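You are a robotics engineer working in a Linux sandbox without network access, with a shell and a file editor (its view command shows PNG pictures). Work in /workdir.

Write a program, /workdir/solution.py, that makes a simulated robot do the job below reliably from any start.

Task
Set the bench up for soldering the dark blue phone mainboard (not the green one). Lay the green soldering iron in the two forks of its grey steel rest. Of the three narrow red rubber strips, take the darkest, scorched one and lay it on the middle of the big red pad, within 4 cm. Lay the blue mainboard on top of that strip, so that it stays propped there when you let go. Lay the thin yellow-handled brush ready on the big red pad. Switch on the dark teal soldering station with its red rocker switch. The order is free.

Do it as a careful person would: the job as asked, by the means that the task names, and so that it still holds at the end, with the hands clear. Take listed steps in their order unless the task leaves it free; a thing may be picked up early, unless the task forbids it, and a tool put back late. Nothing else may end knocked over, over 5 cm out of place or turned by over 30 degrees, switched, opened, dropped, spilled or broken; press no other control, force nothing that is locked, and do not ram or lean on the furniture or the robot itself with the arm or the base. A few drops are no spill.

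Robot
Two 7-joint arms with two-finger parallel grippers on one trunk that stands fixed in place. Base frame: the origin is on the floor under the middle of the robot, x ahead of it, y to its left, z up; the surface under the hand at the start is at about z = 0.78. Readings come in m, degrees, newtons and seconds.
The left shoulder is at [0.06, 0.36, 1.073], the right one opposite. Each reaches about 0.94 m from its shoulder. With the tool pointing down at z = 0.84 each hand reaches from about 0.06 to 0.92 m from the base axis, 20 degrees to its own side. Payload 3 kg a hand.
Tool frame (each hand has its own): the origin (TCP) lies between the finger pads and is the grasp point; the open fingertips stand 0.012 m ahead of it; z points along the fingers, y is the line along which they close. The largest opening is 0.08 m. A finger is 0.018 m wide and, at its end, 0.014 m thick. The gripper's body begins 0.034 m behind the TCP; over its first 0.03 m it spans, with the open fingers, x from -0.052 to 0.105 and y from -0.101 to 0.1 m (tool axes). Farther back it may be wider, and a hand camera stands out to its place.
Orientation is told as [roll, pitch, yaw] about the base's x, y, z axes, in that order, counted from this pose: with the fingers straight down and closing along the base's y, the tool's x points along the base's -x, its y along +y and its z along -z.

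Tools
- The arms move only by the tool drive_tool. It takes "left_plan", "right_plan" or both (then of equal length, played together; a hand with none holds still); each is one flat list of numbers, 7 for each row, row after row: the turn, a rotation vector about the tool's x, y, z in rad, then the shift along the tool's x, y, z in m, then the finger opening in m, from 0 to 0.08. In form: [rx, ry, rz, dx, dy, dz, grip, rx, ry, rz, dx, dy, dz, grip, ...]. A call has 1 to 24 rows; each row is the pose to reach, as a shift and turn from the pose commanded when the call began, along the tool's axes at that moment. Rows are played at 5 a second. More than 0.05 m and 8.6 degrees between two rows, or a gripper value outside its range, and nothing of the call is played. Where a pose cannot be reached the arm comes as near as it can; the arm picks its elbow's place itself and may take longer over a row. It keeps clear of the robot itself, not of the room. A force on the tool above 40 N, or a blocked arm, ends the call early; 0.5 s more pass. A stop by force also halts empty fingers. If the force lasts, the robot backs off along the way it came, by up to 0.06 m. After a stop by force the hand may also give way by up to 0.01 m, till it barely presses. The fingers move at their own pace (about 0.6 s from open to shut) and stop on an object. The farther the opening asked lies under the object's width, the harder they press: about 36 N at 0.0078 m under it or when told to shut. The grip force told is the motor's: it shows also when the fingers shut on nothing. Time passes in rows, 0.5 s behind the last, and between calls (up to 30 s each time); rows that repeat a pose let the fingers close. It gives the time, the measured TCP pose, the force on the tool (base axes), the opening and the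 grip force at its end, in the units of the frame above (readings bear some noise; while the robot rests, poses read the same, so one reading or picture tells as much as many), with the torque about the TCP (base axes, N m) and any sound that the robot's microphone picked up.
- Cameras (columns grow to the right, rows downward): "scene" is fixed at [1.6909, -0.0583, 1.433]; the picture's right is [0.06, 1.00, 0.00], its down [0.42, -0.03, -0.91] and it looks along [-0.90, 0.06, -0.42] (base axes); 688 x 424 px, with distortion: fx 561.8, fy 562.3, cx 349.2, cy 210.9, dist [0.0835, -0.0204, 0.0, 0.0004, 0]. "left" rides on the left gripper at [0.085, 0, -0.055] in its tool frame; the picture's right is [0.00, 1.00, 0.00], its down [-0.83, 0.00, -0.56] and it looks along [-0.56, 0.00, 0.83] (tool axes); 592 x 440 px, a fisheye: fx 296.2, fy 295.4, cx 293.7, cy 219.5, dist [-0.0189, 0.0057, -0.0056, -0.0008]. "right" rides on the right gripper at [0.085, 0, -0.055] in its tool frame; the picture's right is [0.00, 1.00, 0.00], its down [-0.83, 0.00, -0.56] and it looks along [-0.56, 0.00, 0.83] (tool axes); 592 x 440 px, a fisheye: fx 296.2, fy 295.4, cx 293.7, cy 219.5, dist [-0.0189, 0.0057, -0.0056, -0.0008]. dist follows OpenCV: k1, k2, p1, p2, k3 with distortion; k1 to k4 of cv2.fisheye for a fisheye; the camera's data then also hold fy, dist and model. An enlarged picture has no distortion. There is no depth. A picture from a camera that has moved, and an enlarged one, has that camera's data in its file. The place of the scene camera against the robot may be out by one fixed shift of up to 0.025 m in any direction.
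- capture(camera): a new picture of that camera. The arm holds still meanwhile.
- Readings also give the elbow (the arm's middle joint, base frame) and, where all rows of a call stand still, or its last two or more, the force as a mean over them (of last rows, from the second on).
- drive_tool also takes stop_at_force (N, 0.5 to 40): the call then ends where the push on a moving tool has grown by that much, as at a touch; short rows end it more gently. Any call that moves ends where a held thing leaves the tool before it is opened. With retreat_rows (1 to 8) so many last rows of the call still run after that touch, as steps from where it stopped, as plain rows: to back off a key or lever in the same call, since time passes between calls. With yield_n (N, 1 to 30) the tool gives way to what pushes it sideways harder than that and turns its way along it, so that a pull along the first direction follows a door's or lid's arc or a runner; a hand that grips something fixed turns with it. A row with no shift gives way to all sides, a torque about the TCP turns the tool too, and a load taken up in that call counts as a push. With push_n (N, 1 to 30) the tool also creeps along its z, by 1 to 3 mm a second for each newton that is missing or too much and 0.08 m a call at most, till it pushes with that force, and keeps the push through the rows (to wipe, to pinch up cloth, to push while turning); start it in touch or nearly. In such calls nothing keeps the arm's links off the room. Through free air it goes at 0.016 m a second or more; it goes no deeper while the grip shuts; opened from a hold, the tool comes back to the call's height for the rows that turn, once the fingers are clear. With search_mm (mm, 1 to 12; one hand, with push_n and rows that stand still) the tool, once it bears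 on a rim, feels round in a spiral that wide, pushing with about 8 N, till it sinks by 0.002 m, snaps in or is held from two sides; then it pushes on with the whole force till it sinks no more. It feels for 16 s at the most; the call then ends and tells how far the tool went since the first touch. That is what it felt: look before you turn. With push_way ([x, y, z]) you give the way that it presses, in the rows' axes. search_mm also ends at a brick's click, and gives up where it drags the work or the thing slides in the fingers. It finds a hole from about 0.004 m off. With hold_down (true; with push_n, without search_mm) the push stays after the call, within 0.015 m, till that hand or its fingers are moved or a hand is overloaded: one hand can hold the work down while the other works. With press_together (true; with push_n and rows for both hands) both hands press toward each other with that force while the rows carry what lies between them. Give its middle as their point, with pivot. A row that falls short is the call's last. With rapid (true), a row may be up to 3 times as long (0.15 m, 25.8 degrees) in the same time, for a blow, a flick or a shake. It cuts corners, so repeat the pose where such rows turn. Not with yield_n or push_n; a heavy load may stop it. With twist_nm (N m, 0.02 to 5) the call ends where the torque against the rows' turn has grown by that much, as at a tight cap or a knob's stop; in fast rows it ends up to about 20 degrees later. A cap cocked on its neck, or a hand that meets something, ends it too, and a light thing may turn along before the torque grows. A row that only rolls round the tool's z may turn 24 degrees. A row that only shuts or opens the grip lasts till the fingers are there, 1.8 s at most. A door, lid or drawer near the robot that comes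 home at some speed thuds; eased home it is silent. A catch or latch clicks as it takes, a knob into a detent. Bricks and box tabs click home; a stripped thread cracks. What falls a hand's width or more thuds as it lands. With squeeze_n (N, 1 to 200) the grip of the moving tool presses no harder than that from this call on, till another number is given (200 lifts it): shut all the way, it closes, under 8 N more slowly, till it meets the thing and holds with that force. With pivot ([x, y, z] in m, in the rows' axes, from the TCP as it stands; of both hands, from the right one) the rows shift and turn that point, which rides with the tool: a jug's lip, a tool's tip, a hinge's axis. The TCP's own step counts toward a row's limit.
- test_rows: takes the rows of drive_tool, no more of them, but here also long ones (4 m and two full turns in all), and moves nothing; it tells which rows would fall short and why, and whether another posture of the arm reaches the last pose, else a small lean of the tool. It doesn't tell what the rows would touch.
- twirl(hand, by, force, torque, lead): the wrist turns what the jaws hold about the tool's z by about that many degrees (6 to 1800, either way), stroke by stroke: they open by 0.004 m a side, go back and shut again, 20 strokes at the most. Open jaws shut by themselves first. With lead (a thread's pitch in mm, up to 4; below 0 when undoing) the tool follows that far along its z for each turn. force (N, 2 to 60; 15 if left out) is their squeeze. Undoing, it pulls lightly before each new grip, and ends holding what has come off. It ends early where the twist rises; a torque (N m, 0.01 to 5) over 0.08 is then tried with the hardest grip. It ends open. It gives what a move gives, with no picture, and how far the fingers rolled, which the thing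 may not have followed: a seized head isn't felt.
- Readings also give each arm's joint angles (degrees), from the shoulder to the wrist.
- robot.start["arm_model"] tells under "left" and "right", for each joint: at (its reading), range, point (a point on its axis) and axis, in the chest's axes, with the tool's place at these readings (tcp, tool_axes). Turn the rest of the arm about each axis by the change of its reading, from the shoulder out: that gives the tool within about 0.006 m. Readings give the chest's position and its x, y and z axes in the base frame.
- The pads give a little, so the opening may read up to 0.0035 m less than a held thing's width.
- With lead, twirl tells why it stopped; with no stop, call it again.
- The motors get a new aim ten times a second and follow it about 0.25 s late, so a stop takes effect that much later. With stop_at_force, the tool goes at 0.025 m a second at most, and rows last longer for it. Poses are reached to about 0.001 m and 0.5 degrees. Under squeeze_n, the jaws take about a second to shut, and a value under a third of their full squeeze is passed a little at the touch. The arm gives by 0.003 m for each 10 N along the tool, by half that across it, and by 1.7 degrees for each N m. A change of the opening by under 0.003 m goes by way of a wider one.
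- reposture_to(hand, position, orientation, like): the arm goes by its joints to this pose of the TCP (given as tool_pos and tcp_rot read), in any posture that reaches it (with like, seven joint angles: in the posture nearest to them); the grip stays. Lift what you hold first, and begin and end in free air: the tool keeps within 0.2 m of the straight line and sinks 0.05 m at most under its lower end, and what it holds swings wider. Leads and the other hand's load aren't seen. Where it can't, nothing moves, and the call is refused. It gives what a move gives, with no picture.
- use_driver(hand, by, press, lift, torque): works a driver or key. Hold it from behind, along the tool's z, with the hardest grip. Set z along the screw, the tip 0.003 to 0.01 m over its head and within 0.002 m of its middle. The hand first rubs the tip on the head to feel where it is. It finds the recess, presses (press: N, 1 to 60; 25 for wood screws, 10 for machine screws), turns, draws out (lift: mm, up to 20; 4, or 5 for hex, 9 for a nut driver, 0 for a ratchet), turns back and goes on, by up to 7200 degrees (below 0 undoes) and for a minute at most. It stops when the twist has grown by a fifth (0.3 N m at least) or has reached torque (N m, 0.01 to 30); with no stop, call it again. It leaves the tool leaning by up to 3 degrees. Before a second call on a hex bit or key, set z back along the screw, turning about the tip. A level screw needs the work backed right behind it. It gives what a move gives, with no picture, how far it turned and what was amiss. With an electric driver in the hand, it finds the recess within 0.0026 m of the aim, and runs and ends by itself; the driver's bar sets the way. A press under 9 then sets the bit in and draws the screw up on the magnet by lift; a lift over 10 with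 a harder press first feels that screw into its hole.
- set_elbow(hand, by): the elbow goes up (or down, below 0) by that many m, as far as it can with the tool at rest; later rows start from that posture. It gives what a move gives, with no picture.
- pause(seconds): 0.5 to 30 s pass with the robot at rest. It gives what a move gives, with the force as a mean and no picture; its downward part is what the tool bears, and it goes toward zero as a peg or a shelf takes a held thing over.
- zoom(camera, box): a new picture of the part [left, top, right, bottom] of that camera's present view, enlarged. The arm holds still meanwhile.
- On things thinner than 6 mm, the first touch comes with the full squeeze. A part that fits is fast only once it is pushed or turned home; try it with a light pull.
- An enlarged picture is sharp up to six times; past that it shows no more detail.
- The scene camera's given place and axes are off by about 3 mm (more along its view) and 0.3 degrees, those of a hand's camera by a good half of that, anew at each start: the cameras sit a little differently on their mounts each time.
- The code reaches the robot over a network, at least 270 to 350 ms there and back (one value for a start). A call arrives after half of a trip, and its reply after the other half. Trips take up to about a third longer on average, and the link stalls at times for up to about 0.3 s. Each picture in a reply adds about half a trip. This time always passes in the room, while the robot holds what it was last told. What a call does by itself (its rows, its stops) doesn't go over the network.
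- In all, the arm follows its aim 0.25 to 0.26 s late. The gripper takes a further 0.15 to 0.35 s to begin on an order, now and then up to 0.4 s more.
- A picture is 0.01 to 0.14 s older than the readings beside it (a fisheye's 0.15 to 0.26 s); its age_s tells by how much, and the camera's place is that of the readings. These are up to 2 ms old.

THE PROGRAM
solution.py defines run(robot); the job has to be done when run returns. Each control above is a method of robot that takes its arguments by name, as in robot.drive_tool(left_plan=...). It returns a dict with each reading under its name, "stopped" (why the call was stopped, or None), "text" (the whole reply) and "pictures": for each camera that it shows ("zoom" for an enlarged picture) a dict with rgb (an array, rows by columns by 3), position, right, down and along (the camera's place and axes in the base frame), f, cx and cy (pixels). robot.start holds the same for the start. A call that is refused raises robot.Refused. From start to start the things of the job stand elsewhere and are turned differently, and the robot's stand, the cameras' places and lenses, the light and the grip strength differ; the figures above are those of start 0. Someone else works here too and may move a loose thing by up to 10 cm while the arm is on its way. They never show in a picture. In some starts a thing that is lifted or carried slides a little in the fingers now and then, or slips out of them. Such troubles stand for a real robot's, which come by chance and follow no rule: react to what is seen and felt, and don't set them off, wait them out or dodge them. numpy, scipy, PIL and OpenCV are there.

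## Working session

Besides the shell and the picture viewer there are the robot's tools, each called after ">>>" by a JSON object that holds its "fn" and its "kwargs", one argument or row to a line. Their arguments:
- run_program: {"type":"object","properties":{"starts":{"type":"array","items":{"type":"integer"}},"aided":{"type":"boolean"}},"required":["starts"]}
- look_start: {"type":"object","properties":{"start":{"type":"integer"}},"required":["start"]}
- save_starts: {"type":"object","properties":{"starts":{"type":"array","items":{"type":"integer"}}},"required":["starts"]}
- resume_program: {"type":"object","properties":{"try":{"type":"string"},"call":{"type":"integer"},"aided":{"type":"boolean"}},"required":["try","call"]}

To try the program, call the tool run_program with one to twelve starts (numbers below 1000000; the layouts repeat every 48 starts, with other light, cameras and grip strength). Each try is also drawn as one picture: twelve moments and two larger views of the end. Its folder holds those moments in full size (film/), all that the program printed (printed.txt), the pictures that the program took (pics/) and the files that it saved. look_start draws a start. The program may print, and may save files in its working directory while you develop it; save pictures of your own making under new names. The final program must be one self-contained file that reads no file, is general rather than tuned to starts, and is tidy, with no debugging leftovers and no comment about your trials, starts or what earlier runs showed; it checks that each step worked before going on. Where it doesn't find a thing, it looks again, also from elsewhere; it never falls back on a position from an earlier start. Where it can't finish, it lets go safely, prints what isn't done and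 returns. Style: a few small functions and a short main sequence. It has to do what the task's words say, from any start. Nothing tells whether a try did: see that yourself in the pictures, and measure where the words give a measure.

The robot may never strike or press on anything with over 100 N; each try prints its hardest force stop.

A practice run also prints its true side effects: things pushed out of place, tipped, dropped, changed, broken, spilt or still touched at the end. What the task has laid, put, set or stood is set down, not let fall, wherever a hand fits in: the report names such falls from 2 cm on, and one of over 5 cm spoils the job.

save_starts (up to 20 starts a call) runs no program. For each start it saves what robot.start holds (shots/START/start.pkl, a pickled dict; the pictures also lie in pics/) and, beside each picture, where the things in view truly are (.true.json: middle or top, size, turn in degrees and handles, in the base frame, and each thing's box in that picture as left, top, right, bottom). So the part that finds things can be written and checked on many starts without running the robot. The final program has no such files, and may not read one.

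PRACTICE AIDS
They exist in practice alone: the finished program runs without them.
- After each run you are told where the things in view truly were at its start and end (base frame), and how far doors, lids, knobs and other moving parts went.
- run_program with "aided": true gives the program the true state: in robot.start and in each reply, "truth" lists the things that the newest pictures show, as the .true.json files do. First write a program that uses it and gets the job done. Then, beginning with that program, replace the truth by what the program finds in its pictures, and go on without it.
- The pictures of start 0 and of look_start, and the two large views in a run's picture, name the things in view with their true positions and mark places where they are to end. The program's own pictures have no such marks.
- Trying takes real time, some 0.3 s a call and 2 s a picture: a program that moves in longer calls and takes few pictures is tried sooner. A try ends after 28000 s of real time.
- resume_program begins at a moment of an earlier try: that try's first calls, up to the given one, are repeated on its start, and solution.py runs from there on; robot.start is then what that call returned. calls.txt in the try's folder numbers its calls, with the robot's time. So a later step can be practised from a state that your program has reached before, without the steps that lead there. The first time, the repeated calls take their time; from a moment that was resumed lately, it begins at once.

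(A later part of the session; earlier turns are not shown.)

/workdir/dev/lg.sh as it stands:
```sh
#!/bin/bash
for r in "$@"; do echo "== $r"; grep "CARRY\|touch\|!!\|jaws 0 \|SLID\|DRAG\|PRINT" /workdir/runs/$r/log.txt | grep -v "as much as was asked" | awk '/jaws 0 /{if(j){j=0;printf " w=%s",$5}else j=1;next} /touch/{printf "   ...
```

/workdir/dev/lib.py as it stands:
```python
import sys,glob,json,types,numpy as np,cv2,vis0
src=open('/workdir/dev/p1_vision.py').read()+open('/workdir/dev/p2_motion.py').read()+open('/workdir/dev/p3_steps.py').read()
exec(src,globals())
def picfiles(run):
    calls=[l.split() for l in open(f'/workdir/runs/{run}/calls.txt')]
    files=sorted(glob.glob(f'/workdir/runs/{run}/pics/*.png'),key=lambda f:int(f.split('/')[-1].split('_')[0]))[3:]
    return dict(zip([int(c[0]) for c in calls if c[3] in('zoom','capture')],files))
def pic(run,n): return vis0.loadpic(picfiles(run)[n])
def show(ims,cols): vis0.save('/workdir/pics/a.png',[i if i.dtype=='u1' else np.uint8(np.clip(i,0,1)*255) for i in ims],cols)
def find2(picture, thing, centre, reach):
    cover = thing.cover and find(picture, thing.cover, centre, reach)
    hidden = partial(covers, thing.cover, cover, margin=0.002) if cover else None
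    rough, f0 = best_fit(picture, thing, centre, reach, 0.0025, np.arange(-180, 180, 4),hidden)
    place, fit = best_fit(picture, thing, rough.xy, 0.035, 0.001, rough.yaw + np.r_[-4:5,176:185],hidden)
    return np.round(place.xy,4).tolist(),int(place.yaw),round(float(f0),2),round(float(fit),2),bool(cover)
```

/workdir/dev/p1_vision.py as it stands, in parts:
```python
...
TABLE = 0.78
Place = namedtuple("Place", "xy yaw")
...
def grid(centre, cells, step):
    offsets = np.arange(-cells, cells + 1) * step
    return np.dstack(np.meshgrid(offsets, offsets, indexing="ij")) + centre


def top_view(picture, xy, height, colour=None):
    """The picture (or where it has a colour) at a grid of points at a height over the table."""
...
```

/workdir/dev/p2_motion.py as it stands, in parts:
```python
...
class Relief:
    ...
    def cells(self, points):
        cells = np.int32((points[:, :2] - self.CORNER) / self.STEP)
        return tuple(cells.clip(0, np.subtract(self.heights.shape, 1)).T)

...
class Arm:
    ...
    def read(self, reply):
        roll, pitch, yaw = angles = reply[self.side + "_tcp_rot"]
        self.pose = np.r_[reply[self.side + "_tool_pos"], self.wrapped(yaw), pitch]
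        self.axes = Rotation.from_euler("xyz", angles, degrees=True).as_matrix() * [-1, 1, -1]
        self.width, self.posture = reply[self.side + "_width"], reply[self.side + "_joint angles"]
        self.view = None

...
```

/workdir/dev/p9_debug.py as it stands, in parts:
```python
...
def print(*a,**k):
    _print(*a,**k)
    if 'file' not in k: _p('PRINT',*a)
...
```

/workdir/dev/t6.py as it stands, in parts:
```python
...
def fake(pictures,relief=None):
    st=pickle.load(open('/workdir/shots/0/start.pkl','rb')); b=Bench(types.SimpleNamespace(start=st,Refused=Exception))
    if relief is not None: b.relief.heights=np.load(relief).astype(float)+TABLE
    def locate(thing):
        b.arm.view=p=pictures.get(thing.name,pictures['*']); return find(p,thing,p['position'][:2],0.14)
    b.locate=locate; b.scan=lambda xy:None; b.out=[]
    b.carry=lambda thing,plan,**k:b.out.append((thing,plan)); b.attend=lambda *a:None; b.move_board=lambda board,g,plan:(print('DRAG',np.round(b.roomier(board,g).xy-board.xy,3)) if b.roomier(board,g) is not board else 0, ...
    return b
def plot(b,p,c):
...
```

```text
truly, at the start (base frame, m): soldering iron middle [0.371, -0.097, 0.795], turned -101.0 degrees; iron rest top [0.397, -0.255, 0.804], turned -90.0 degrees; scorched rubber block middle [0.459, 0.095, 0.787], turned 0.0 degrees; red soldering pad middle [0.422, -0.03, 0.785], turned -92.0 degrees; blue phone mainboard middle [0.432, 0.05, 0.79], turned 20.0 degrees; yellow flux brush middle [0.695, 0.25, 0.784], turned -88.0 degrees; soldering station switch middle [0.656, -0.218, 0.83], turned to -12.0 degrees (shut -12.0, open 12.0); curing box lid middle [0.484, -0.321, 0.815], turned to -0.0 degrees (shut 0.0, open 100.0); curing box button middle [0.467, -0.401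, 0.811], slid to -0.0 (shut 0.0, open 0.002); fan rotor middle [0.635, -0.48, 0.847], turned to -0.0 degrees (shut 0.0, open 360.0); UV curing box middle [0.485, -0.339, 0.795], turned -90.0 degrees; soldering iron cord middle [0.548, -0.273, 0.784]; paper warranty label middle [0.514, -0.229, 0.783], its own corners [[0.494, -0.219, 0.783], [0.517, -0.251, 0.78], [0.533, -0.24, 0.781], [0.51, -0.207, 0.784]], 100% lying open; temperature dial middle [0.664, -0.167, 0.839], turned to 120.0 degrees (shut 0.0, open 240.0); fume fan middle [0.62, -0.48, 0.842], turned -90.0 degrees; curing box cord middle [0.657, -0.389, 0.792]
truly, at the end (base frame, m): soldering iron middle [0.393, -0.241, 0.811], turned -89.0 degrees; iron rest top [0.397, -0.255, 0.804], turned -90.0 degrees; scorched rubber block middle [0.394, -0.032, 0.792], turned -81.0 degrees; red soldering pad middle [0.422, -0.03, 0.785], turned -92.0 degrees; blue phone mainboard middle [0.394, -0.034, 0.798], turned 101.0 degrees; yellow flux brush middle [0.425, 0.049, 0.792], turned -12.0 degrees; soldering station switch middle [0.656, -0.218, 0.83], turned to 12.0 degrees (shut -12.0, open 12.0); tiny screw middle [0.477, -0.042, 0.789], turned -120.0 degrees; opened neckband module middle [0.528, -0.034, 0.791], turned -57.0 degrees; tweezers arm middle [0.461, -0.077, 0.793], turned to -0.0 degrees (shut 0.0, open 5.0); curved tweezers middle [0.463, -0.068, 0.792], turned -55.0 degrees; key flex strip middle [0.458, -0.047, 0.788], turned -42.0 degrees; earpiece speaker middle [0.507, 0.006, 0.789], turned -67.0 degrees; plastic pry stick middle [0.527, -0.007, 0.79], turned -28.0 degrees; small lithium cell middle [0.491, -0.081, 0.79], turned -140.0 degrees; white earbud middle [0.52, 0.019,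 0.791], turned -102.0 degrees
truly, parts that move: soldering station switch turns from -12 (shut) to 12 (open) degrees: -12 at the start, -12 to 12 on the way, 12 at the end; curing box lid turns from 0 (shut) to 100 (open) degrees: -0 at the start, -0 to -0 on the way, -0 at the end; curing box button slides from 0 (shut) to 2 (open) mm: -0 at the start, -0 to -0 on the way, -0 at the end; fan rotor turns from 0 (shut) to 360 (open) degrees: -0 at the start, -0 to -0 on the way, -0 at the end; temperature dial turns from 0 (shut) to 240 (open) degrees: 120 at the start, 120 to 120 on the way, 120 at the end; charger switch turns from -12 (shut) to 12 (open) degrees: -12 at the start, -12 to -12 on the way, -12 at the end; heating plate dial turns from 0 (shut) to 240 (open) degrees: 0 at the start, 0 to 0 on the way, 0 at the end; tweezers arm turns from 0 (shut) to 5 (open) degrees: -0 at the start, -0 to -0 on the way, -0 at the end
The bench is set up.

start 58: the program ran to its end; ended at 370 s after 141 calls; force stops 0; side effects: none; picture: runs/027_start58/film.png
truly, at the start (base frame, m): soldering iron middle [0.371, -0.097, 0.795], turned -101.0 degrees; iron rest top [0.397, -0.255, 0.804], turned -90.0 degrees; scorched rubber block middle [0.459, 0.095, 0.787], turned 0.0 degrees; red soldering pad middle [0.422, -0.03, 0.785], turned -92.0 degrees; blue phone mainboard middle [0.424, 0.045, 0.79], turned -107.0 degrees; yellow flux brush middle [0.696, 0.166, 0.784], turned -87.0 degrees; soldering station switch middle [0.656, -0.218, 0.83], turned to -12.0 degrees (shut -12.0, open 12.0); long rubber block middle [0.467, 0.125, 0.787], turned 0.0 degrees; white earbud middle [0.52, 0.019, 0.791], turned -102.0 degrees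; silicone work mat middle [0.464, -0.016, 0.784], turned -92.0 degrees; charging board middle [0.403, 0.164, 0.781], turned -28.0 degrees; key flex strip middle [0.458, -0.047, 0.788], turned -42.0 degrees; tan supply lead middle [0.465, 0.278, 0.845]; white supply lead middle [0.451, 0.28, 0.844]; earbud cell middle [0.525, 0.054, 0.785], turned -101.0 degrees; taped sensor middle [0.525, 0.042, 0.785], turned -94.0 degrees
truly, at the end (base frame, m): soldering iron middle [0.394, -0.242, 0.811], turned -91.0 degrees; iron rest top [0.397, -0.255, 0.804], turned -90.0 degrees; scorched rubber block middle [0.392, -0.044, 0.792], turned 69.0 degrees; red soldering pad middle [0.422, -0.03, 0.785], turned -92.0 degrees; blue phone mainboard middle [0.389, -0.052, 0.798], turned 159.0 degrees; yellow flux brush middle [0.423, 0.052, 0.792], turned -2.0 degrees; soldering station switch middle [0.656, -0.218, 0.83], turned to 12.0 degrees (shut -12.0, open 12.0); white earbud middle [0.52, 0.019, 0.791], turned -102.0 degrees; white ear tip middle [0.532, 0.052, 0.789], turned -87.0 degrees; earpiece speaker middle [0.507, 0.006, 0.789], turned -66.0 degrees; earbud cell middle [0.525, 0.054, 0.785], turned -101.0 degrees; taped sensor middle [0.525, 0.042, 0.785], turned -94.0 degrees; plastic pry stick middle [0.527, -0.007, 0.79], turned -28.0 degrees; long rubber block middle [0.467, 0.125, 0.787], turned 0.0 degrees; large shield can middle [0.555, 0.059, 0.784], turned -75.0 degrees; silicone work mat middle [0.464, -0.016, 0.784], turned -92.0 degrees
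truly, parts that move: soldering station switch turns from -12 (shut) to 12 (open) degrees: -12 at the start, -12 to 12 on the way, 12 at the end; tweezers arm turns from 0 (shut) to 5 (open) degrees: -0 at the start, -0 to -0 on the way, -0 at the end; temperature dial turns from 0 (shut) to 240 (open) degrees: 120 at the start, 120 to 120 on the way, 120 at the end; right mat lid turns from 0 (shut) to 130 (open) degrees: -0 at the start, -0 to -0 on the way, -0 at the end; middle mat lid turns from 0 (shut) to 130 (open) degrees: -0 at the start, -0 to -0 on the way, -0 at the end; charger switch turns from -12 (shut) to 12 (open) degrees: -12 at the start, -12 to -12 on the way, -12 at the end; earbud case lid turns from 0 (shut) to 105 (open) degrees: -0 at the start, -0 to -0 on the way, -0 at the end; curing box lid turns from 0 (shut) to 100 (open) degrees: -0 at the start, -0 to -0 on the way, -0 at the end
The bench is set up.

start 60: the program ran to its end; ended at 404 s after 151 calls; force stops 0; side effects: none; picture: runs/027_start60/film.png
truly, at the start (base frame, m): soldering iron middle [0.371, -0.047, 0.795], turned -101.0 degrees; iron rest top [0.397, -0.205, 0.804], turned -90.0 degrees; scorched rubber block middle [0.459, 0.145, 0.787], turned 0.0 degrees; red soldering pad middle [0.422, 0.02, 0.785], turned -92.0 degrees; blue phone mainboard middle [0.462, 0.089, 0.79], turned 166.0 degrees; yellow flux brush middle [0.695, 0.3, 0.784], turned -88.0 degrees; soldering station switch middle [0.656, -0.168, 0.83], turned to -12.0 degrees (shut -12.0, open 12.0); tan supply lead middle [0.465, 0.328, 0.845]; white supply lead middle [0.451, 0.33, 0.844]; beige supply lead middle [0.459, 0.338, 0.84]; flux jar lid middle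 [0.65, 0.14, 0.801], turned -90.0 degrees; broken display piece middle [0.548, 0.225, 0.781], turned 0.0 degrees; camera bracket middle [0.556, 0.151, 0.784], turned -92.0 degrees; red supply lead middle [0.438, 0.34, 0.832]; black jack adapter middle [0.542, 0.264, 0.783], turned -98.0 degrees; long rubber block middle [0.467, 0.175, 0.787], turned 0.0 degrees
truly, at the end (base frame, m): soldering iron middle [0.396, -0.191, 0.811], turned -91.0 degrees; iron rest top [0.397, -0.205, 0.804], turned -90.0 degrees; scorched rubber block middle [0.395, 0.027, 0.792], turned -91.0 degrees; red soldering pad middle [0.422, 0.02, 0.785], turned -92.0 degrees; blue phone mainboard middle [0.395, 0.037, 0.798], turned 88.0 degrees; yellow flux brush middle [0.425, 0.111, 0.792], turned 178.0 degrees; soldering station switch middle [0.656, -0.168, 0.83], turned to 11.9 degrees (shut -12.0, open 12.0); white earbud middle [0.52, 0.069, 0.791], turned -102.0 degrees; white ear tip middle [0.532, 0.102, 0.789], turned -87.0 degrees; earbud cell middle [0.525, 0.104, 0.785], turned -101.0 degrees; taped sensor middle [0.525, 0.092, 0.785], turned -94.0 degrees; earpiece speaker middle [0.507, 0.056, 0.789], turned -66.0 degrees; plastic pry stick middle [0.527, 0.043, 0.79], turned -28.0 degrees; long rubber block middle [0.467, 0.175, 0.787], turned 0.0 degrees; large shield can middle [0.555, 0.109, 0.784], turned -75.0 degrees; square lithium cell middle [0.553, 0.069, 0.785], turned -70.0 degrees
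truly, parts that move: soldering station switch turns from -12 (shut) to 12 (open) degrees: -12 at the start, -12 to 12 on the way, 11.9 at the end; temperature dial turns from 0 (shut) to 240 (open) degrees: 120 at the start, 120 to 120 on the way, 120 at the end; tweezers arm turns from 0 (shut) to 5 (open) degrees: -0 at the start, -0 to -0 on the way, -0 at the end; middle mat lid turns from 0 (shut) to 130 (open) degrees: -0 at the start, -0 to -0 on the way, -0 at the end; right mat lid turns from 0 (shut) to 130 (open) degrees: -0 at the start, -0 to -0 on the way, -0 at the end; curing box lid turns from 0 (shut) to 100 (open) degrees: -0 at the start, -0 to -0 on the way, -0 at the end; earbud case lid turns from 0 (shut) to 105 (open) degrees: -0 at the start, -0 to -0 on the way, -0 at the end; charger switch turns from -12 (shut) to 12 (open) degrees: -12 at the start, -12 to -12 on the way, -12 at the end
The bench is set up.

start 61: the program ran to its end; ended at 587 s after 229 calls; force stops 0; side effects: none; picture: runs/027_start61/film.png
truly, at the start (base frame, m): soldering iron middle [0.371, -0.047, 0.795], turned -101.0 degrees; iron rest top [0.397, -0.205, 0.804], turned -90.0 degrees; scorched rubber block middle [0.459, 0.145, 0.787], turned 0.0 degrees; red soldering pad middle [0.422, 0.02, 0.785], turned -92.0 degrees; blue phone mainboard middle [0.432, 0.103, 0.792], turned -126.0 degrees; yellow flux brush middle [0.852, 0.319, 0.784], turned 88.0 degrees; soldering station switch middle [0.656, -0.168, 0.83], turned to -12.0 degrees (shut -12.0, open 12.0); tan supply lead middle [0.465, 0.328, 0.845]; white supply lead middle [0.451, 0.33, 0.844]; beige supply lead middle [0.459, 0.338, 0.84]; red supply lead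 middle [0.438, 0.34, 0.832]; charger switch middle [0.59, 0.525, 0.987], turned to -12.0 degrees (shut -12.0, open 12.0); black jack adapter middle [0.542, 0.264, 0.783], turned -98.0 degrees; broken display piece middle [0.548, 0.225, 0.781], turned 0.0 degrees; board brush middle [0.641, 0.289, 0.786], turned -82.0 degrees; camera bracket middle [0.556, 0.151, 0.784], turned -92.0 degrees
truly, at the end (base frame, m): soldering iron middle [0.396, -0.193, 0.811], turned -89.0 degrees; iron rest top [0.397, -0.205, 0.804], turned -90.0 degrees; scorched rubber block middle [0.392, 0.017, 0.792], turned 79.0 degrees; red soldering pad middle [0.422, 0.02, 0.785], turned -92.0 degrees; blue phone mainboard middle [0.391, 0.018, 0.798], turned -101.0 degrees; yellow flux brush middle [0.424, 0.114, 0.792], turned -2.0 degrees; soldering station switch middle [0.656, -0.168, 0.83], turned to 12.0 degrees (shut -12.0, open 12.0); white ear tip middle [0.533, 0.102, 0.789], turned -87.0 degrees; white earbud middle [0.52, 0.069, 0.791], turned -102.0 degrees; earbud cell middle [0.525, 0.104, 0.785], turned -101.0 degrees; taped sensor middle [0.525, 0.092, 0.785], turned -94.0 degrees; earpiece speaker middle [0.507, 0.056, 0.789], turned -67.0 degrees; long rubber block middle [0.467, 0.175, 0.787], turned 0.0 degrees; plastic pry stick middle [0.527, 0.043, 0.79], turned -28.0 degrees; large shield can middle [0.555, 0.109, 0.784], turned -75.0 degrees; square lithium cell middle [0.553, 0.069, 0.785], turned -70.0 degrees
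truly, parts that move: soldering station switch turns from -12 (shut) to 12 (open) degrees: -12 at the start, -12 to 12 on the way, 12 at the end; charger switch turns from -12 (shut) to 12 (open) degrees: -12 at the start, -12 to -12 on the way, -12 at the end; temperature dial turns from 0 (shut) to 240 (open) degrees: 120 at the start, 120 to 120 on the way, 120 at the end; tweezers arm turns from 0 (shut) to 5 (open) degrees: -0 at the start, -0 to -0 on the way, -0 at the end; middle mat lid turns from 0 (shut) to 130 (open) degrees: -0 at the start, -0 to -0 on the way, -0 at the end; curing box lid turns from 0 (shut) to 100 (open) degrees: -0 at the start, -0 to -0 on the way, -0 at the end; right mat lid turns from 0 (shut) to 130 (open) degrees: -0 at the start, -0 to -0 on the way, -0 at the end; earbud case lid turns from 0 (shut) to 105 (open) degrees: -0 at the start, -0 to -0 on the way, -0 at the end
strip_on_pad: a finger came down on something at the scorched strip
board_on_strip: stopped in row 3 (left hand): the held thing left the tool; the commanded pose is now the measured one
board_on_strip: stopped in row 8 (left hand): the held thing left the tool; the commanded pose is now the measured one
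The bench is set up.

start 62: the program ran to its end; ended at 497 s after 199 calls; force stops 0; side effects: none; picture: runs/027_start62/film.png
truly, at the start (base frame, m): soldering iron middle [0.371, -0.047, 0.795], turned -101.0 degrees; iron rest top [0.397, -0.205, 0.804], turned -90.0 degrees; scorched rubber block middle [0.459, 0.145, 0.787], turned 0.0 degrees; red soldering pad middle [0.422, 0.02, 0.785], turned -92.0 degrees; blue phone mainboard middle [0.392, 0.102, 0.79], turned 57.0 degrees; yellow flux brush middle [0.691, 0.262, 0.784], turned 90.0 degrees; soldering station switch middle [0.656, -0.168, 0.83], turned to -12.0 degrees (shut -12.0, open 12.0); fan rotor middle [0.635, -0.43, 0.847], turned to -0.0 degrees (shut 0.0, open 360.0); curing box lid middle [0.484, -0.271, 0.815], turned to -0.0 degrees (shut 0.0, open 100.0); curing box button middle [0.467, -0.351, 0.811], slid to -0.0 (shut 0.0, open 0.002); fume fan middle [0.62, -0.43, 0.842], turned -90.0 degrees; UV curing box middle [0.485, -0.289, 0.795], turned -90.0 degrees; soldering iron cord middle [0.548, -0.223, 0.784]; curing box cord middle [0.657, -0.339, 0.792]; temperature dial middle [0.664, -0.117, 0.839], turned to 120.0 degrees (shut 0.0, open 240.0); flux jar lid middle [0.65, 0.14, 0.801], turned -90.0 degrees
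truly, at the end (base frame, m): soldering iron middle [0.395, -0.191, 0.811], turned -91.0 degrees; iron rest top [0.397, -0.205, 0.804], turned -90.0 degrees; scorched rubber block middle [0.395, 0.034, 0.792], turned -90.0 degrees; red soldering pad middle [0.422, 0.02, 0.785], turned -92.0 degrees; blue phone mainboard middle [0.395, 0.034, 0.798], turned -90.0 degrees; yellow flux brush middle [0.421, 0.101, 0.792], turned 178.0 degrees; soldering station switch middle [0.656, -0.168, 0.83], turned to 12.0 degrees (shut -12.0, open 12.0); white earbud middle [0.52, 0.069, 0.791], turned -102.0 degrees; white ear tip middle [0.533, 0.102, 0.789], turned -87.0 degrees; earpiece speaker middle [0.507, 0.056, 0.789], turned -67.0 degrees; earbud cell middle [0.525, 0.104, 0.785], turned -101.0 degrees; taped sensor middle [0.525, 0.092, 0.785], turned -94.0 degrees; plastic pry stick middle [0.527, 0.043, 0.79], turned -28.0 degrees; long rubber block middle [0.467, 0.175, 0.787], turned 0.0 degrees; silicone work mat middle [0.464, 0.034, 0.784], turned -92.0 degrees; large shield can middle [0.555, 0.109, 0.784], turned -75.0 degrees
truly, parts that move: soldering station switch turns from -12 (shut) to 12 (open) degrees: -12 at the start, -12 to 12 on the way, 12 at the end; fan rotor turns from 0 (shut) to 360 (open) degrees: -0 at the start, -0 to -0 on the way, -0 at the end; curing box lid turns from 0 (shut) to 100 (open) degrees: -0 at the start, -0 to -0 on the way, -0 at the end; curing box button slides from 0 (shut) to 2 (open) mm: -0 at the start, -0 to -0 on the way, -0 at the end; temperature dial turns from 0 (shut) to 240 (open) degrees: 120 at the start, 120 to 120 on the way, 120 at the end; right mat lid turns from 0 (shut) to 130 (open) degrees: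 -0 at the start, -0 to -0 on the way, -0 at the end; middle mat lid turns from 0 (shut) to 130 (open) degrees: -0 at the start, -0 to -0 on the way, -0 at the end; tweezers arm turns from 0 (shut) to 5 (open) degrees: -0 at the start, -0 to -0 on the way, -0 at the end
board_on_strip: stopped in row 9 (left hand): the held thing left the tool; the commanded pose is now the measured one
board_on_strip: stopped in row 15 (left hand): the held thing left the tool; the commanded pose is now the measured one
The bench is set up.

start 63: the program ran to its end; ended at 347 s after 131 calls; force stops 0; side effects: none; picture: runs/027_start63/film.png
truly, at the start (base frame, m): soldering iron middle [0.321, -0.047, 0.795], turned -101.0 degrees; iron rest top [0.347, -0.205, 0.804], turned -90.0 degrees; scorched rubber block middle [0.409, 0.145, 0.787], turned 0.0 degrees; red soldering pad middle [0.372, 0.02, 0.785], turned -92.0 degrees; blue phone mainboard middle [0.422, 0.085, 0.79], turned 167.0 degrees; yellow flux brush middle [0.637, 0.266, 0.784], turned -98.0 degrees; soldering station switch middle [0.606, -0.168, 0.83], turned to -12.0 degrees (shut -12.0, open 12.0); temperature dial middle [0.614, -0.117, 0.839], turned to 120.0 degrees (shut 0.0, open 240.0); curing box lid middle [0.434, -0.271, 0.815], turned to -0.0 degrees (shut 0.0, open 100.0); soldering station middle [0.62, -0.135, 0.804], turned -90.0 degrees; soldering iron cord middle [0.498, -0.223, 0.784]; charger switch middle [0.54, 0.525, 0.987], turned to -12.0 degrees (shut -12.0, open 12.0); soldering station cord middle [0.674, -0.231, 0.799]; spare part pack middle [0.481, -0.155, 0.782], turned 0.0 degrees; right mat lid middle [0.495, -0.108, 0.788], turned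 to -0.0 degrees (shut 0.0, open 130.0); paper warranty label middle [0.45, -0.181, 0.783], its own corners [[0.442, -0.161, 0.784], [0.439, -0.2, 0.78], [0.459, -0.202, 0.78], [0.462, -0.162, 0.784]], 100% lying open
truly, at the end (base frame, m): soldering iron middle [0.346, -0.192, 0.811], turned -91.0 degrees; iron rest top [0.347, -0.205, 0.804], turned -90.0 degrees; scorched rubber block middle [0.342, 0.028, 0.792], turned -91.0 degrees; red soldering pad middle [0.372, 0.02, 0.785], turned -92.0 degrees; blue phone mainboard middle [0.342, 0.027, 0.798], turned 178.0 degrees; yellow flux brush middle [0.375, 0.099, 0.792], turned -12.0 degrees; soldering station switch middle [0.606, -0.168, 0.83], turned to 11.9 degrees (shut -12.0, open 12.0); long rubber block middle [0.417, 0.175, 0.787], turned 0.0 degrees; white ear tip middle [0.482, 0.102, 0.789], turned -87.0 degrees; earbud cell middle [0.475, 0.104, 0.785], turned -101.0 degrees; white earbud middle [0.47, 0.069, 0.791], turned -102.0 degrees; taped sensor middle [0.475, 0.092, 0.785], turned -94.0 degrees; earpiece speaker middle [0.457, 0.056, 0.789], turned -66.0 degrees; camera bracket middle [0.506, 0.15, 0.784], turned -92.0 degrees; large shield can middle [0.505, 0.109, 0.784], turned -75.0 degrees; charging board middle [0.353, 0.214, 0.781], turned -28.0 degrees
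truly, parts that move: soldering station switch turns from -12 (shut) to 12 (open) degrees: -12 at the start, -12 to 11.9 on the way, 11.9 at the end; temperature dial turns from 0 (shut) to 240 (open) degrees: 120 at the start, 120 to 120 on the way, 120 at the end; curing box lid turns from 0 (shut) to 100 (open) degrees: -0 at the start, -0 to -0 on the way, -0 at the end; charger switch turns from -12 (shut) to 12 (open) degrees: -12 at the start, -12 to -12 on the way, -12 at the end; right mat lid turns from 0 (shut) to 130 (open) degrees: -0 at the start, -0 to -0 on the way, -0 at the end; fan rotor turns from 0 (shut) to 360 (open) degrees: -0 at the start, -0 to -0 on the way, -0 at the end; heating plate dial turns from 0 (shut) to 240 (open) degrees: 0 at the start, 0 to 0 on the way, 0 at the end; middle mat lid turns from 0 (shut) to 130 (open) degrees: -0 at the start, -0 to -0 on the way, -0 at the end
The bench is set up.
```

```bash
cd /workdir; bash dev/lg.sh 027_start49 027_start78 | cut -c1-200; grep "fit scorched\|fit yellow" runs/027_start49/log.txt | awk '$1>150' | cut -c1-90 | head -24
```

```text
== 027_start49
 80.5 #30 CARRY left soldering iron 8.40 ((0.02, 0.0), 0,0.012, 0.011) [0.364, -0.081, 0.8, -101.0, 0.0] [0.398, -0.225, 0.816, -89.0, 0.0] t[-0.6,0.0,0.5] w=0.0105 t[0.1,0.1,2.7]
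 124.3 #48 CARRY left blue mainboard 4.02 ((0.0, 0.0), 270,0.063, 0.011) [0.414, 0.102, 0.8, -108.0, 0.0] [0.475, 0.067, 0.8, -182.0, 0.0] t[-1.2,0.0,0.1] w=0.061 t[0.4,-0.8,0.1]
 182.6 #69 SLID [0.4065, 0.1426]
 196.7 #75 CARRY left scorched strip 2.32 ((0.008, 0.0), 180,0.027, 0.014) [0.4, 0.147, 0.8, -1.0, 0.0] [0.394, 0.036, 0.804, -92.0, 0.0] t[0.8,0.3,0.3] w=0.0253 t[-1.1,0.3,1.5]
 232.8 #89 CARRY left blue mainboard 2.75 ((0.0, 0.0), 90,0.063, 0.011) [0.477, 0.064, 0.8, -1.0, 0.0] [0.393, 0.028, 0.808, -3.0, 0.0] t[-0.3,-0.4,0.1] w=0.0613
 256.5 #96 !! [0.4013, 0.0317, 0.8312] [-0.3, -0.1, -3.1] 0.0411 stopped in row 8 (left hand): the held thing left the tool; the commanded pose is now the measured one No
 256.5 #96 PRINT board_on_strip: stopped in row 8 (left hand): the held thing left the tool; the commanded pose is now the measured one
 271.1 #104 PRINT board_on_strip: there is no strip on the middle of the pad
 322.9 #124 CARRY left yellow brush 2.16 ((0.0, 0.0), 180, 27, 0, 0.0, 0.008, 0.011) [0.904, 0.185, 0.795, -175.0, 27.0] [0.423, 0.052, 0.803, -111.0, 27.0] t[0.7,-1.1,0.2] w=0.007 t[-1.2,-0.6,0.1] t[
 428.8 #162 CARRY right scorched strip 6.70 ((-0.004, 0.0), 180,0.027, 0.014) [0.377, 0.064, 0.8, 86.0, 0.0] [0.393, 0.03, 0.804, 158.0, 0.0] t[0.4,-0.7,0.2] w=0.0252 t[-0.5,-0.0,4.8]
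 465.0 #176 CARRY right blue mainboard 7.46 ((0.0, 0.003), 270,0.063, 0.011) [0.479, 0.063, 0.8, 179.0, 0.0] [0.391, 0.026, 0.808, 69.0, 0.0] t[0.1,1.2,0.3] w=0.061 t[-0.2,0.2,7.3] t[0.4,0.2,6.9] t[0.
 641.3 #233 PRINT board_on_strip: the scorched strip is nowhere to be seen
 791.4 #277 PRINT strip_on_pad: the scorched strip is nowhere to be seen
 927.7 #317 PRINT board_on_strip: the scorched strip is nowhere to be seen
 943.6 #322 PRINT Not done: strip on pad, board on strip

== 027_start78
 78.1 #30 CARRY left soldering iron 9.34 ((0.02, 0.0), 0,0.012, 0.011) [0.365, -0.079, 0.8, -101.0, 0.0] [0.398, -0.224, 0.816, -89.0, 0.0] t[0.2,0.0,0.4] w=0.0105 t[1.2,-1.2,0.6]
 136.5 #53 SLID [0.4067, 0.1465]
 146.2 #57 CARRY left scorched strip 3.25 ((0.008, 0.0), 0,0.027, 0.014) [0.401, 0.149, 0.8, -179.0, 0.0] [0.395, 0.001, 0.804, -82.0, 0.0] t[1.0,-0.9,0.3] w=0.0251 t[-0.3,0.8,1.4]
 181.4 #71 CARRY left blue mainboard 3.74 ((-0.006, 0.0), 0,0.0437, 0.011) [0.443, 0.094, 0.8, -154.0, 0.0] [0.399, 0.017, 0.808, -172.0, 0.0] t[-0.8,0.5,0.5] w=0.0402 t[0.2,0.3,0.2]
 248.1 #98 CARRY left yellow brush 20.59 ((0.0, 0.0), 0, 27, -45, 0.0, 0.008, 0.011) [0.916, 0.376, 0.795, -102.0, 27.0] [0.425, 0.109, 0.803, -182.0, 27.0]
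 248.1 #98 PRINT brush_on_pad: there is no safe way to get at the yellow brush t[1.4,0.2,0.4]
 368.2 #142 CARRY left yellow brush 20.61 ((0.0, 0.0), 180, -27, -45, 0.0, 0.008, 0.011) [0.916, 0.376, 0.795, 78.0, -27.0] [0.424, 0.098, 0.803, 8.0, -27.0]
 368.2 #142 PRINT brush_on_pad: there is no safe way to get at the yellow brush
 380.0 #144 PRINT Not done: brush on pad

 162.4 #63   fit scorched strip zoom [0.46, 0.143] -180 0.85 M 
 191.9 #73   fit scorched strip zoom [0.408, 0.1436] -181 0.90 M 
 232.8 #89   fit scorched strip zoom [0.3931, 0.0278] 87 0.86 M 
 232.8 #89   fit scorched strip zoom [0.3931, 0.0278] 87 0.86 M 
 271.1 #104   fit scorched strip zoom [0.3806, 0.0603] -94 0.89 M 
 278.6 #108   fit scorched strip zoom [0.381, 0.06] -94 0.88 M 
 288.1 #111   fit yellow brush zoom [0.9035, 0.184] 5 0.88  
 322.9 #124   fit yellow brush zoom [0.9035, 0.185] 5 0.88  
 364.4 #139   fit scorched strip zoom [0.3805, 0.06] -94 0.90 M 
 364.4 #139   fit yellow brush zoom [0.4214, 0.0519] 69 0.86  
 428.8 #162   fit scorched strip zoom [0.3796, 0.0603] -94 0.86 M 
 465.0 #176   fit scorched strip zoom [0.3947, 0.0278] -21 0.75 M 
 465.0 #176   fit scorched strip zoom [0.3947, 0.0278] -21 0.75 M 
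 509.4 #195   fit scorched strip zoom [0.3912, 0.0213] -8 0.47 M 
 513.6 #197   fit scorched strip wide [0.3912, 0.0213] -5 0.47 M 
 513.6 #197   fit scorched strip wide [0.4362, -0.1032] -182 0.43 M 
 513.6 #197   fit scorched strip wide [0.4362, -0.1032] -182 0.43 M 
 521.9 #199   fit scorched strip zoom [0.3912, 0.0213] 174 0.46 M 
 521.9 #199   fit scorched strip zoom [0.4517, 0.0073] -44 0.44 M 
 526.5 #201   fit scorched strip wide [0.4145, 0.025] -24 0.46 M 
 534.8 #203   fit scorched strip zoom [0.391, 0.022] -8 0.50 M 
 547.6 #207   fit scorched strip zoom [0.452, 0.008] -44 0.43 M 
 553.9 #209   fit scorched strip wide [0.451, 0.004] -43 0.43 M 
 553.9 #209   fit scorched strip wide [0.4075, 0.012] -6 0.44 M 
```

View /workdir/runs/027_start49/film.png

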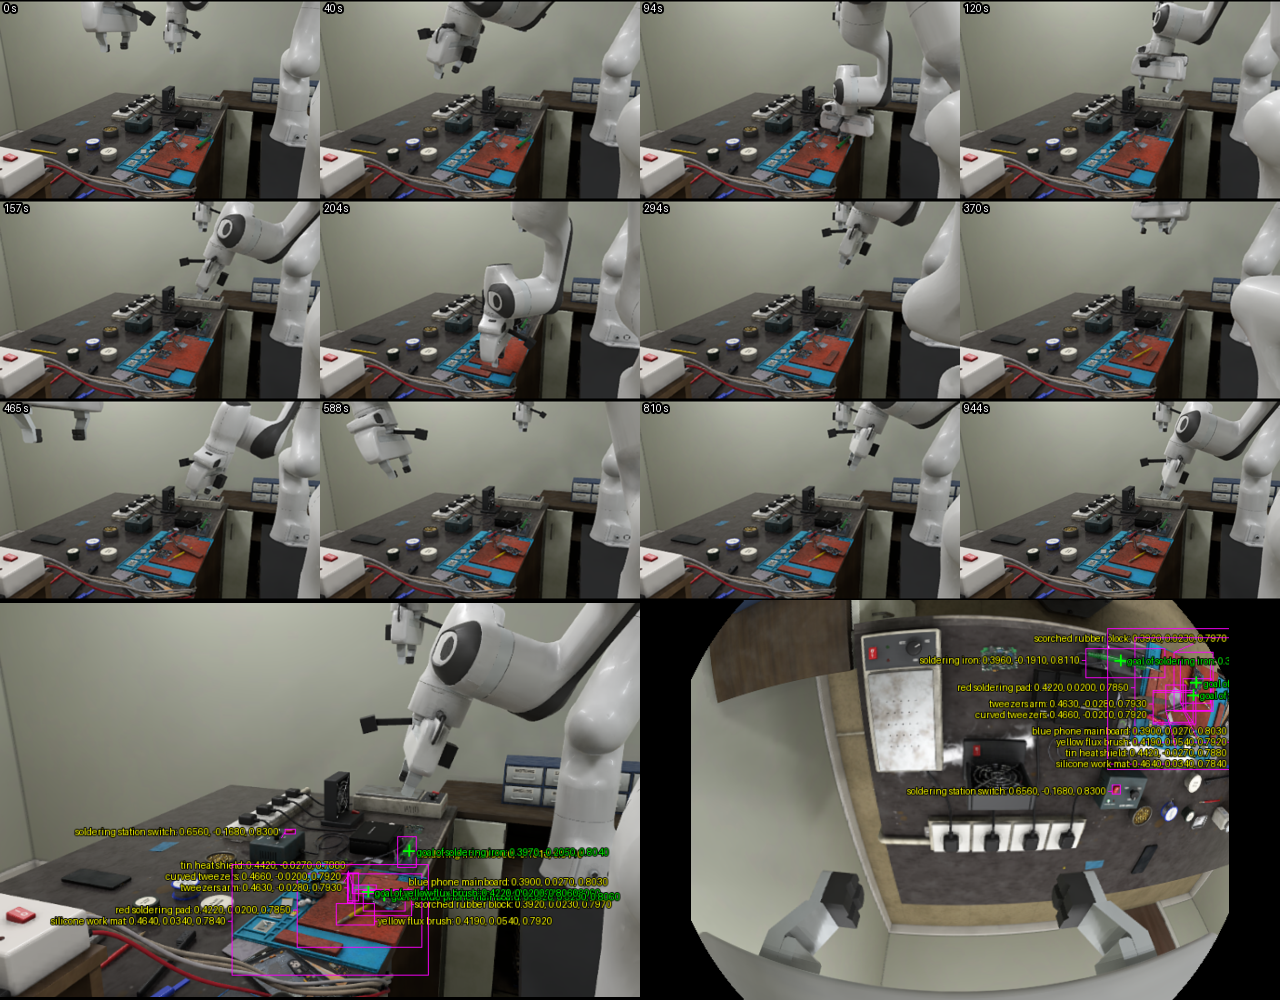

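```bash
cd /workdir; cat > dev/t30.py <<'E'
from lib import *
run=sys.argv[1]; c=np.array(eval(sys.argv[2])); pf=picfiles(run); ims=[]
for n in map(int,sys.argv[3:]):
    n=min(k for k in pf if k>=n); v,s=top_view(pic(run,n),grid(c,150,0.0008),0.008)
    v=np.uint8(np.clip(v*s[...,None],0,1)*255)[::-1,::-1].copy()
    cv2.putText(v,str(n),(5,20),0,0.7,(255,255,0),2); ims.append(v)
show(ims,4)
E
cd dev; python t30.py 027_start49 0.42,0.02 89 104 162 195; grep -v "fit " ../runs/027_start49/log.txt | awk '$1>232 && $1<272' | cut -c1-170; cd ..; grep -h "CARRY.*blue\|left the tool\|did not close" runs/02[567]_*/log.txt | grep -v "!!" | awk '/CARRY/{if(l)print l; gsub(/[(),]/,""); l=FILENAME" "$8" "$9" "$10" "$15" "$16; next} /strip/{l=l" FAIL"} END{print l}' | awk '{k=($3%180?"len":"cross"); n[k]++; if(/FAIL/){f[k]++; print}} END{for(k in n) print k,n[k],f[k]}'
```

```text
 232.8 #88   at left [0.42, -0.04, 1.01, -89.9, 19.7] [-5.0, 24.0, 64.0, 110.0, -31.0, 80.0, -19.0]
 232.8 #89 CARRY left blue mainboard 2.75 ((0.0, 0.0), 90, 0, 0, 0.0, 0.063, 0.011) [0.477, 0.064, 0.8, -1.0, 0.0] [0.393, 0.028, 0.808, -3.0, 0.0]
 244.8 #91   at left [0.48, 0.06, 0.83, -1.0, 0.1] [-10.0, 26.0, 42.0, 133.0, -34.0, 32.0, 58.0]
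 249.0 #93 touch [0.4769, 0.0639, 0.8001, -1.0, 0.1] off [-0.3, -0.4, 0.1]
 252.6 #94 jaws 0 0.061
 254.0 #95 jaws 0 0.0613
 256.5 #96 !! [0.4013, 0.0317, 0.8312] [-0.3, -0.1, -3.1] 0.0411 stopped in row 8 (left hand): the held thing left the tool; the commanded pose is now the measured one No
 256.5 #96 PRINT board_on_strip: stopped in row 8 (left hand): the held thing left the tool; the commanded pose is now the measured one
 263.5 #100 jaws 0.006 0.0056
 267.0 #102   at left [0.4, 0.03, 0.84, -3.0, 0.1] [2.0, 18.0, 39.0, 142.0, -25.0, 27.0, 58.0]
 271.1 #103   at left [0.45, 0.03, 1.01, 0.0, 20.1] [-9.0, 10.0, 47.0, 117.0, 5.0, 72.0, 36.0]
 271.1 #104 PRINT board_on_strip: there is no strip on the middle of the pad
- 0.0 0.0 0 0.011 [0.407 FAIL
- 0.0 0.0 270 0.011 [0.369 FAIL
- 0.0 0.0 270 0.011 [0.386 FAIL
- -0.009 0.0 0 0.011 [0.407 FAIL
- 0.0 0.0 90 0.011 [0.477 FAIL
- -0.006 0.0 0 0.011 [0.422 FAIL
- 0.0 0.006 90 0.011 [0.467 FAIL
- 0.0 0.015 270 0.011 [0.461 FAIL
- -0.009 0.0 0 0.011 [0.48 FAIL
- -0.006 0.0 0 0.011 [0.471 FAIL
cross 61 8
len 5 2
```

View /workdir/pics/a.png

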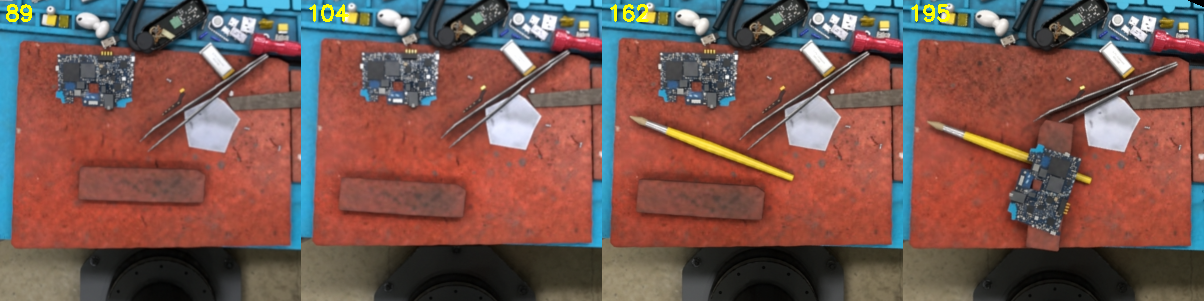

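```bash
cd /workdir; cat > dev/t38.py <<'E'
import glob,re,sys
rows=[]
for f in sorted(sum([glob.glob(f'/workdir/runs/{r}_*/log.txt') for r in sys.argv[1:]],[])):
    L=open(f).read().split('\n')
    for i,l in enumerate(L):
        if 'CARRY' in l and 'blue' in l:
            g=eval(l[l.index('(('):l.index(') [')+1]); z=None; w=[]; res='ok'; first=eval(l[l.index(') [')+2:].split('] ')[0]+']')
            for m in L[i+1:]:
                if 'fit ' in m or 'CARRY' in m: break
                if ' touch ' in m and z is None: z=eval(m.split('off')[1])
                if 'jaws 0 ' in m: w.append(round(float(m.split()[-1])*1000,1))
                if '!!' in m and 'left the tool' in m:
                    p=eval(re.search(r'\[.*?\]',m).group(0)); res='SLIP row%s'%re.search(r'row (\d+)',m).group(1)
                    nxt=next((eval(re.search(r'\[.*?\]',q).group(0)) for q in L[L.index(m):] if 'fit blue mainboard zoom' in q),None)
                    prev=[eval(re.search(r'\[.*?\]',q).group(0)) for q in L[:i] if 'fit blue mainboard zoom' in q][-1]
                    res+=' moved %.0f'%(1000*((nxt[0]-prev[0])**2+(nxt[1]-prev[1])**2)**.5)
                elif 'PRINT' in m and res=='ok': res=m.split(':')[1][:30]
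            rows.append((g[1]%180,round(1000*(g[0][0]+g[0][1])),f.split('/')[-2][-7:],z and z[2],w,res))
import itertools
for k,grp in itertools.groupby(sorted(rows,key=lambda r:r[:2]),key=lambda r:r[:2]):
    grp=list(grp); ok=[r for r in grp if r[5]=='ok']
    print(k,'ok',len(ok),[(r[3],r[4][-1]) for r in ok][:6],'| BAD',[r[2:] for r in grp if r[5]!='ok'])
E
python dev/t38.py 021 023 025 026 027 | grep -v "^$" | cut -c1-420; cat > dev/t39.py <<'E'
from t6 import *
ims=[]
for R,n in (('027_start78',98),('026_start30',98)):
    p=pic(R,n); b=fake({'*':p},f'../runs/{R}/relief.npy'); b.pad=Place(np.array([0.42,0.02]),-92); c=np.array([0.9,0.37])
    ims.append(plot(b,p,c)); xy=grid(c,200,0.0008); h=b.relief.heights[b.relief.cells(xy.reshape(-1,2))].reshape(401,401)-TABLE
    ims.append(cv2.applyColorMap(np.uint8(np.clip(h/0.1*255,0,255)),cv2.COLORMAP_TURBO)[...,::-1].copy())
    if n==98 and '78' in R:
        for k in (94,96): 
            k=min(q for q in picfiles(R) if q>=k); v,s=top_view(pic(R,k),xy,0); ims.append(v*s[...,None])
show(ims,3)
E
cd dev; python t39.py
```

```text
(0, -15) ok 1 [(0.2, 39.8)] | BAD []
(0, -12) ok 2 [(0.2, 40.4), (0.4, 40.5)] | BAD []
(0, -9) ok 7 [(0.2, 40.3), (0.1, 40.4), (0.0, 40.3), (0.2, 40.5), (0.3, 40.4), (0.2, 40.3)] | BAD [('start17', 0.1, [40.8, 40.7], 'SLIP row10 moved 76'), ('start54', 0.2, [42.6, 40.8], 'SLIP row8 moved 2'), ('start62', 0.5, [43.7, 40.4], 'SLIP row9 moved 96')]
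(0, -6) ok 7 [(0.6, 40.3), (0.2, 40.3), (0.3, 40.3), (0.3, 40.5), (0.3, 40.4), (0.4, 40.6)] | BAD [('start24', 4.1, [], ' a finger came down on somethi'), ('start55', 0.1, [40.9, 40.8], 'SLIP row7 moved 133'), ('start62', 0.4, [43.5, 40.2], 'SLIP row15 moved 128')]
(0, -3) ok 3 [(0.2, 40.9), (0.1, 40.6), (0.2, 40.7)] | BAD []
(0, 0) ok 8 [(0.2, 41.9), (0.5, 42.1), (0.3, 40.8), (0.0, 41.8), (0.5, 42.2), (0.4, 40.2)] | BAD [('start25', 0.2, [46.3, 38.1], ' the fingers did not close wel')]
(0, 3) ok 6 [(0.5, 42.3), (0.5, 42.0), (0.4, 42.0), (0.5, 41.2), (0.3, 42.1), (0.2, 41.7)] | BAD []
(0, 4) ok 0 [] | BAD [('_start6', 8.1, [], ' a finger came down on somethi'), ('_start6', 8.0, [], ' a finger came down on somethi'), ('_start6', 8.3, [], ' a finger came down on somethi')]
(0, 6) ok 17 [(0.3, 41.9), (0.1, 41.3), (0.3, 42.0), (0.4, 42.0), (0.3, 41.8), (0.4, 42.0)] | BAD []
(0, 9) ok 2 [(0.3, 41.9), (0.0, 42.1)] | BAD []
(0, 10) ok 6 [(0.1, 42.0), (0.3, 41.9), (0.3, 42.2), (0.1, 41.9), (0.3, 42.0), (0.3, 42.3)] | BAD []
(0, 12) ok 3 [(0.3, 42.2), (0.4, 41.9), (0.6, 42.1)] | BAD []
(0, 15) ok 2 [(0.3, 42.2), (0.4, 42.0)] | BAD []
(90, 0) ok 8 [(0.5, 60.8), (0.2, 60.8), (0.3, 60.8), (0.1, 60.6), (0.6, 60.8), (0.3, 60.6)] | BAD [('_start6', 0.3, [61.3, 60.9], 'SLIP row5 moved 20'), ('_start6', 8.8, [], ' a finger came down on somethi'), ('_start6', 9.4, [], ' a finger came down on somethi'), ('_start6', 8.9, [], ' a finger came down on somethi'), ('_start6', 9.2, [], ' a finger came down on somethi'), ('_start6', 9.2, [], ' a finger came down o
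(90, 3) ok 2 [(0.2, 60.9), (0.3, 61.0)] | BAD [('_start6', 1.6, [62.1, 26.4], ' the fingers did not close wel'), ('_start6', 0.4, [61.9, 60.8], 'SLIP row7 moved 59')]
(90, 6) ok 2 [(0.3, 61.6), (0.3, 61.0)] | BAD [('start61', 0.4, [61.7, 61.0], 'SLIP row3 moved 102')]
(90, 9) ok 2 [(0.1, 61.6), (0.4, 61.7)] | BAD [('_start6', 8.4, [], ' a finger came down on somethi'), ('_start6', 7.9, [], ' a finger came down on somethi'), ('_start6', 8.3, [], ' a finger came down on somethi'), ('_start6', 8.0, [], ' a finger came down on somethi'), ('_start6', 8.0, [], ' a finger came down on somethi'), ('_start6', 8.3, [], ' a finger came down on somethi')]
(90, 15) ok 1 [(0.2, 61.6)] | BAD [('start61', 0.2, [61.9, 61.4], 'SLIP row8 moved 9')]
```

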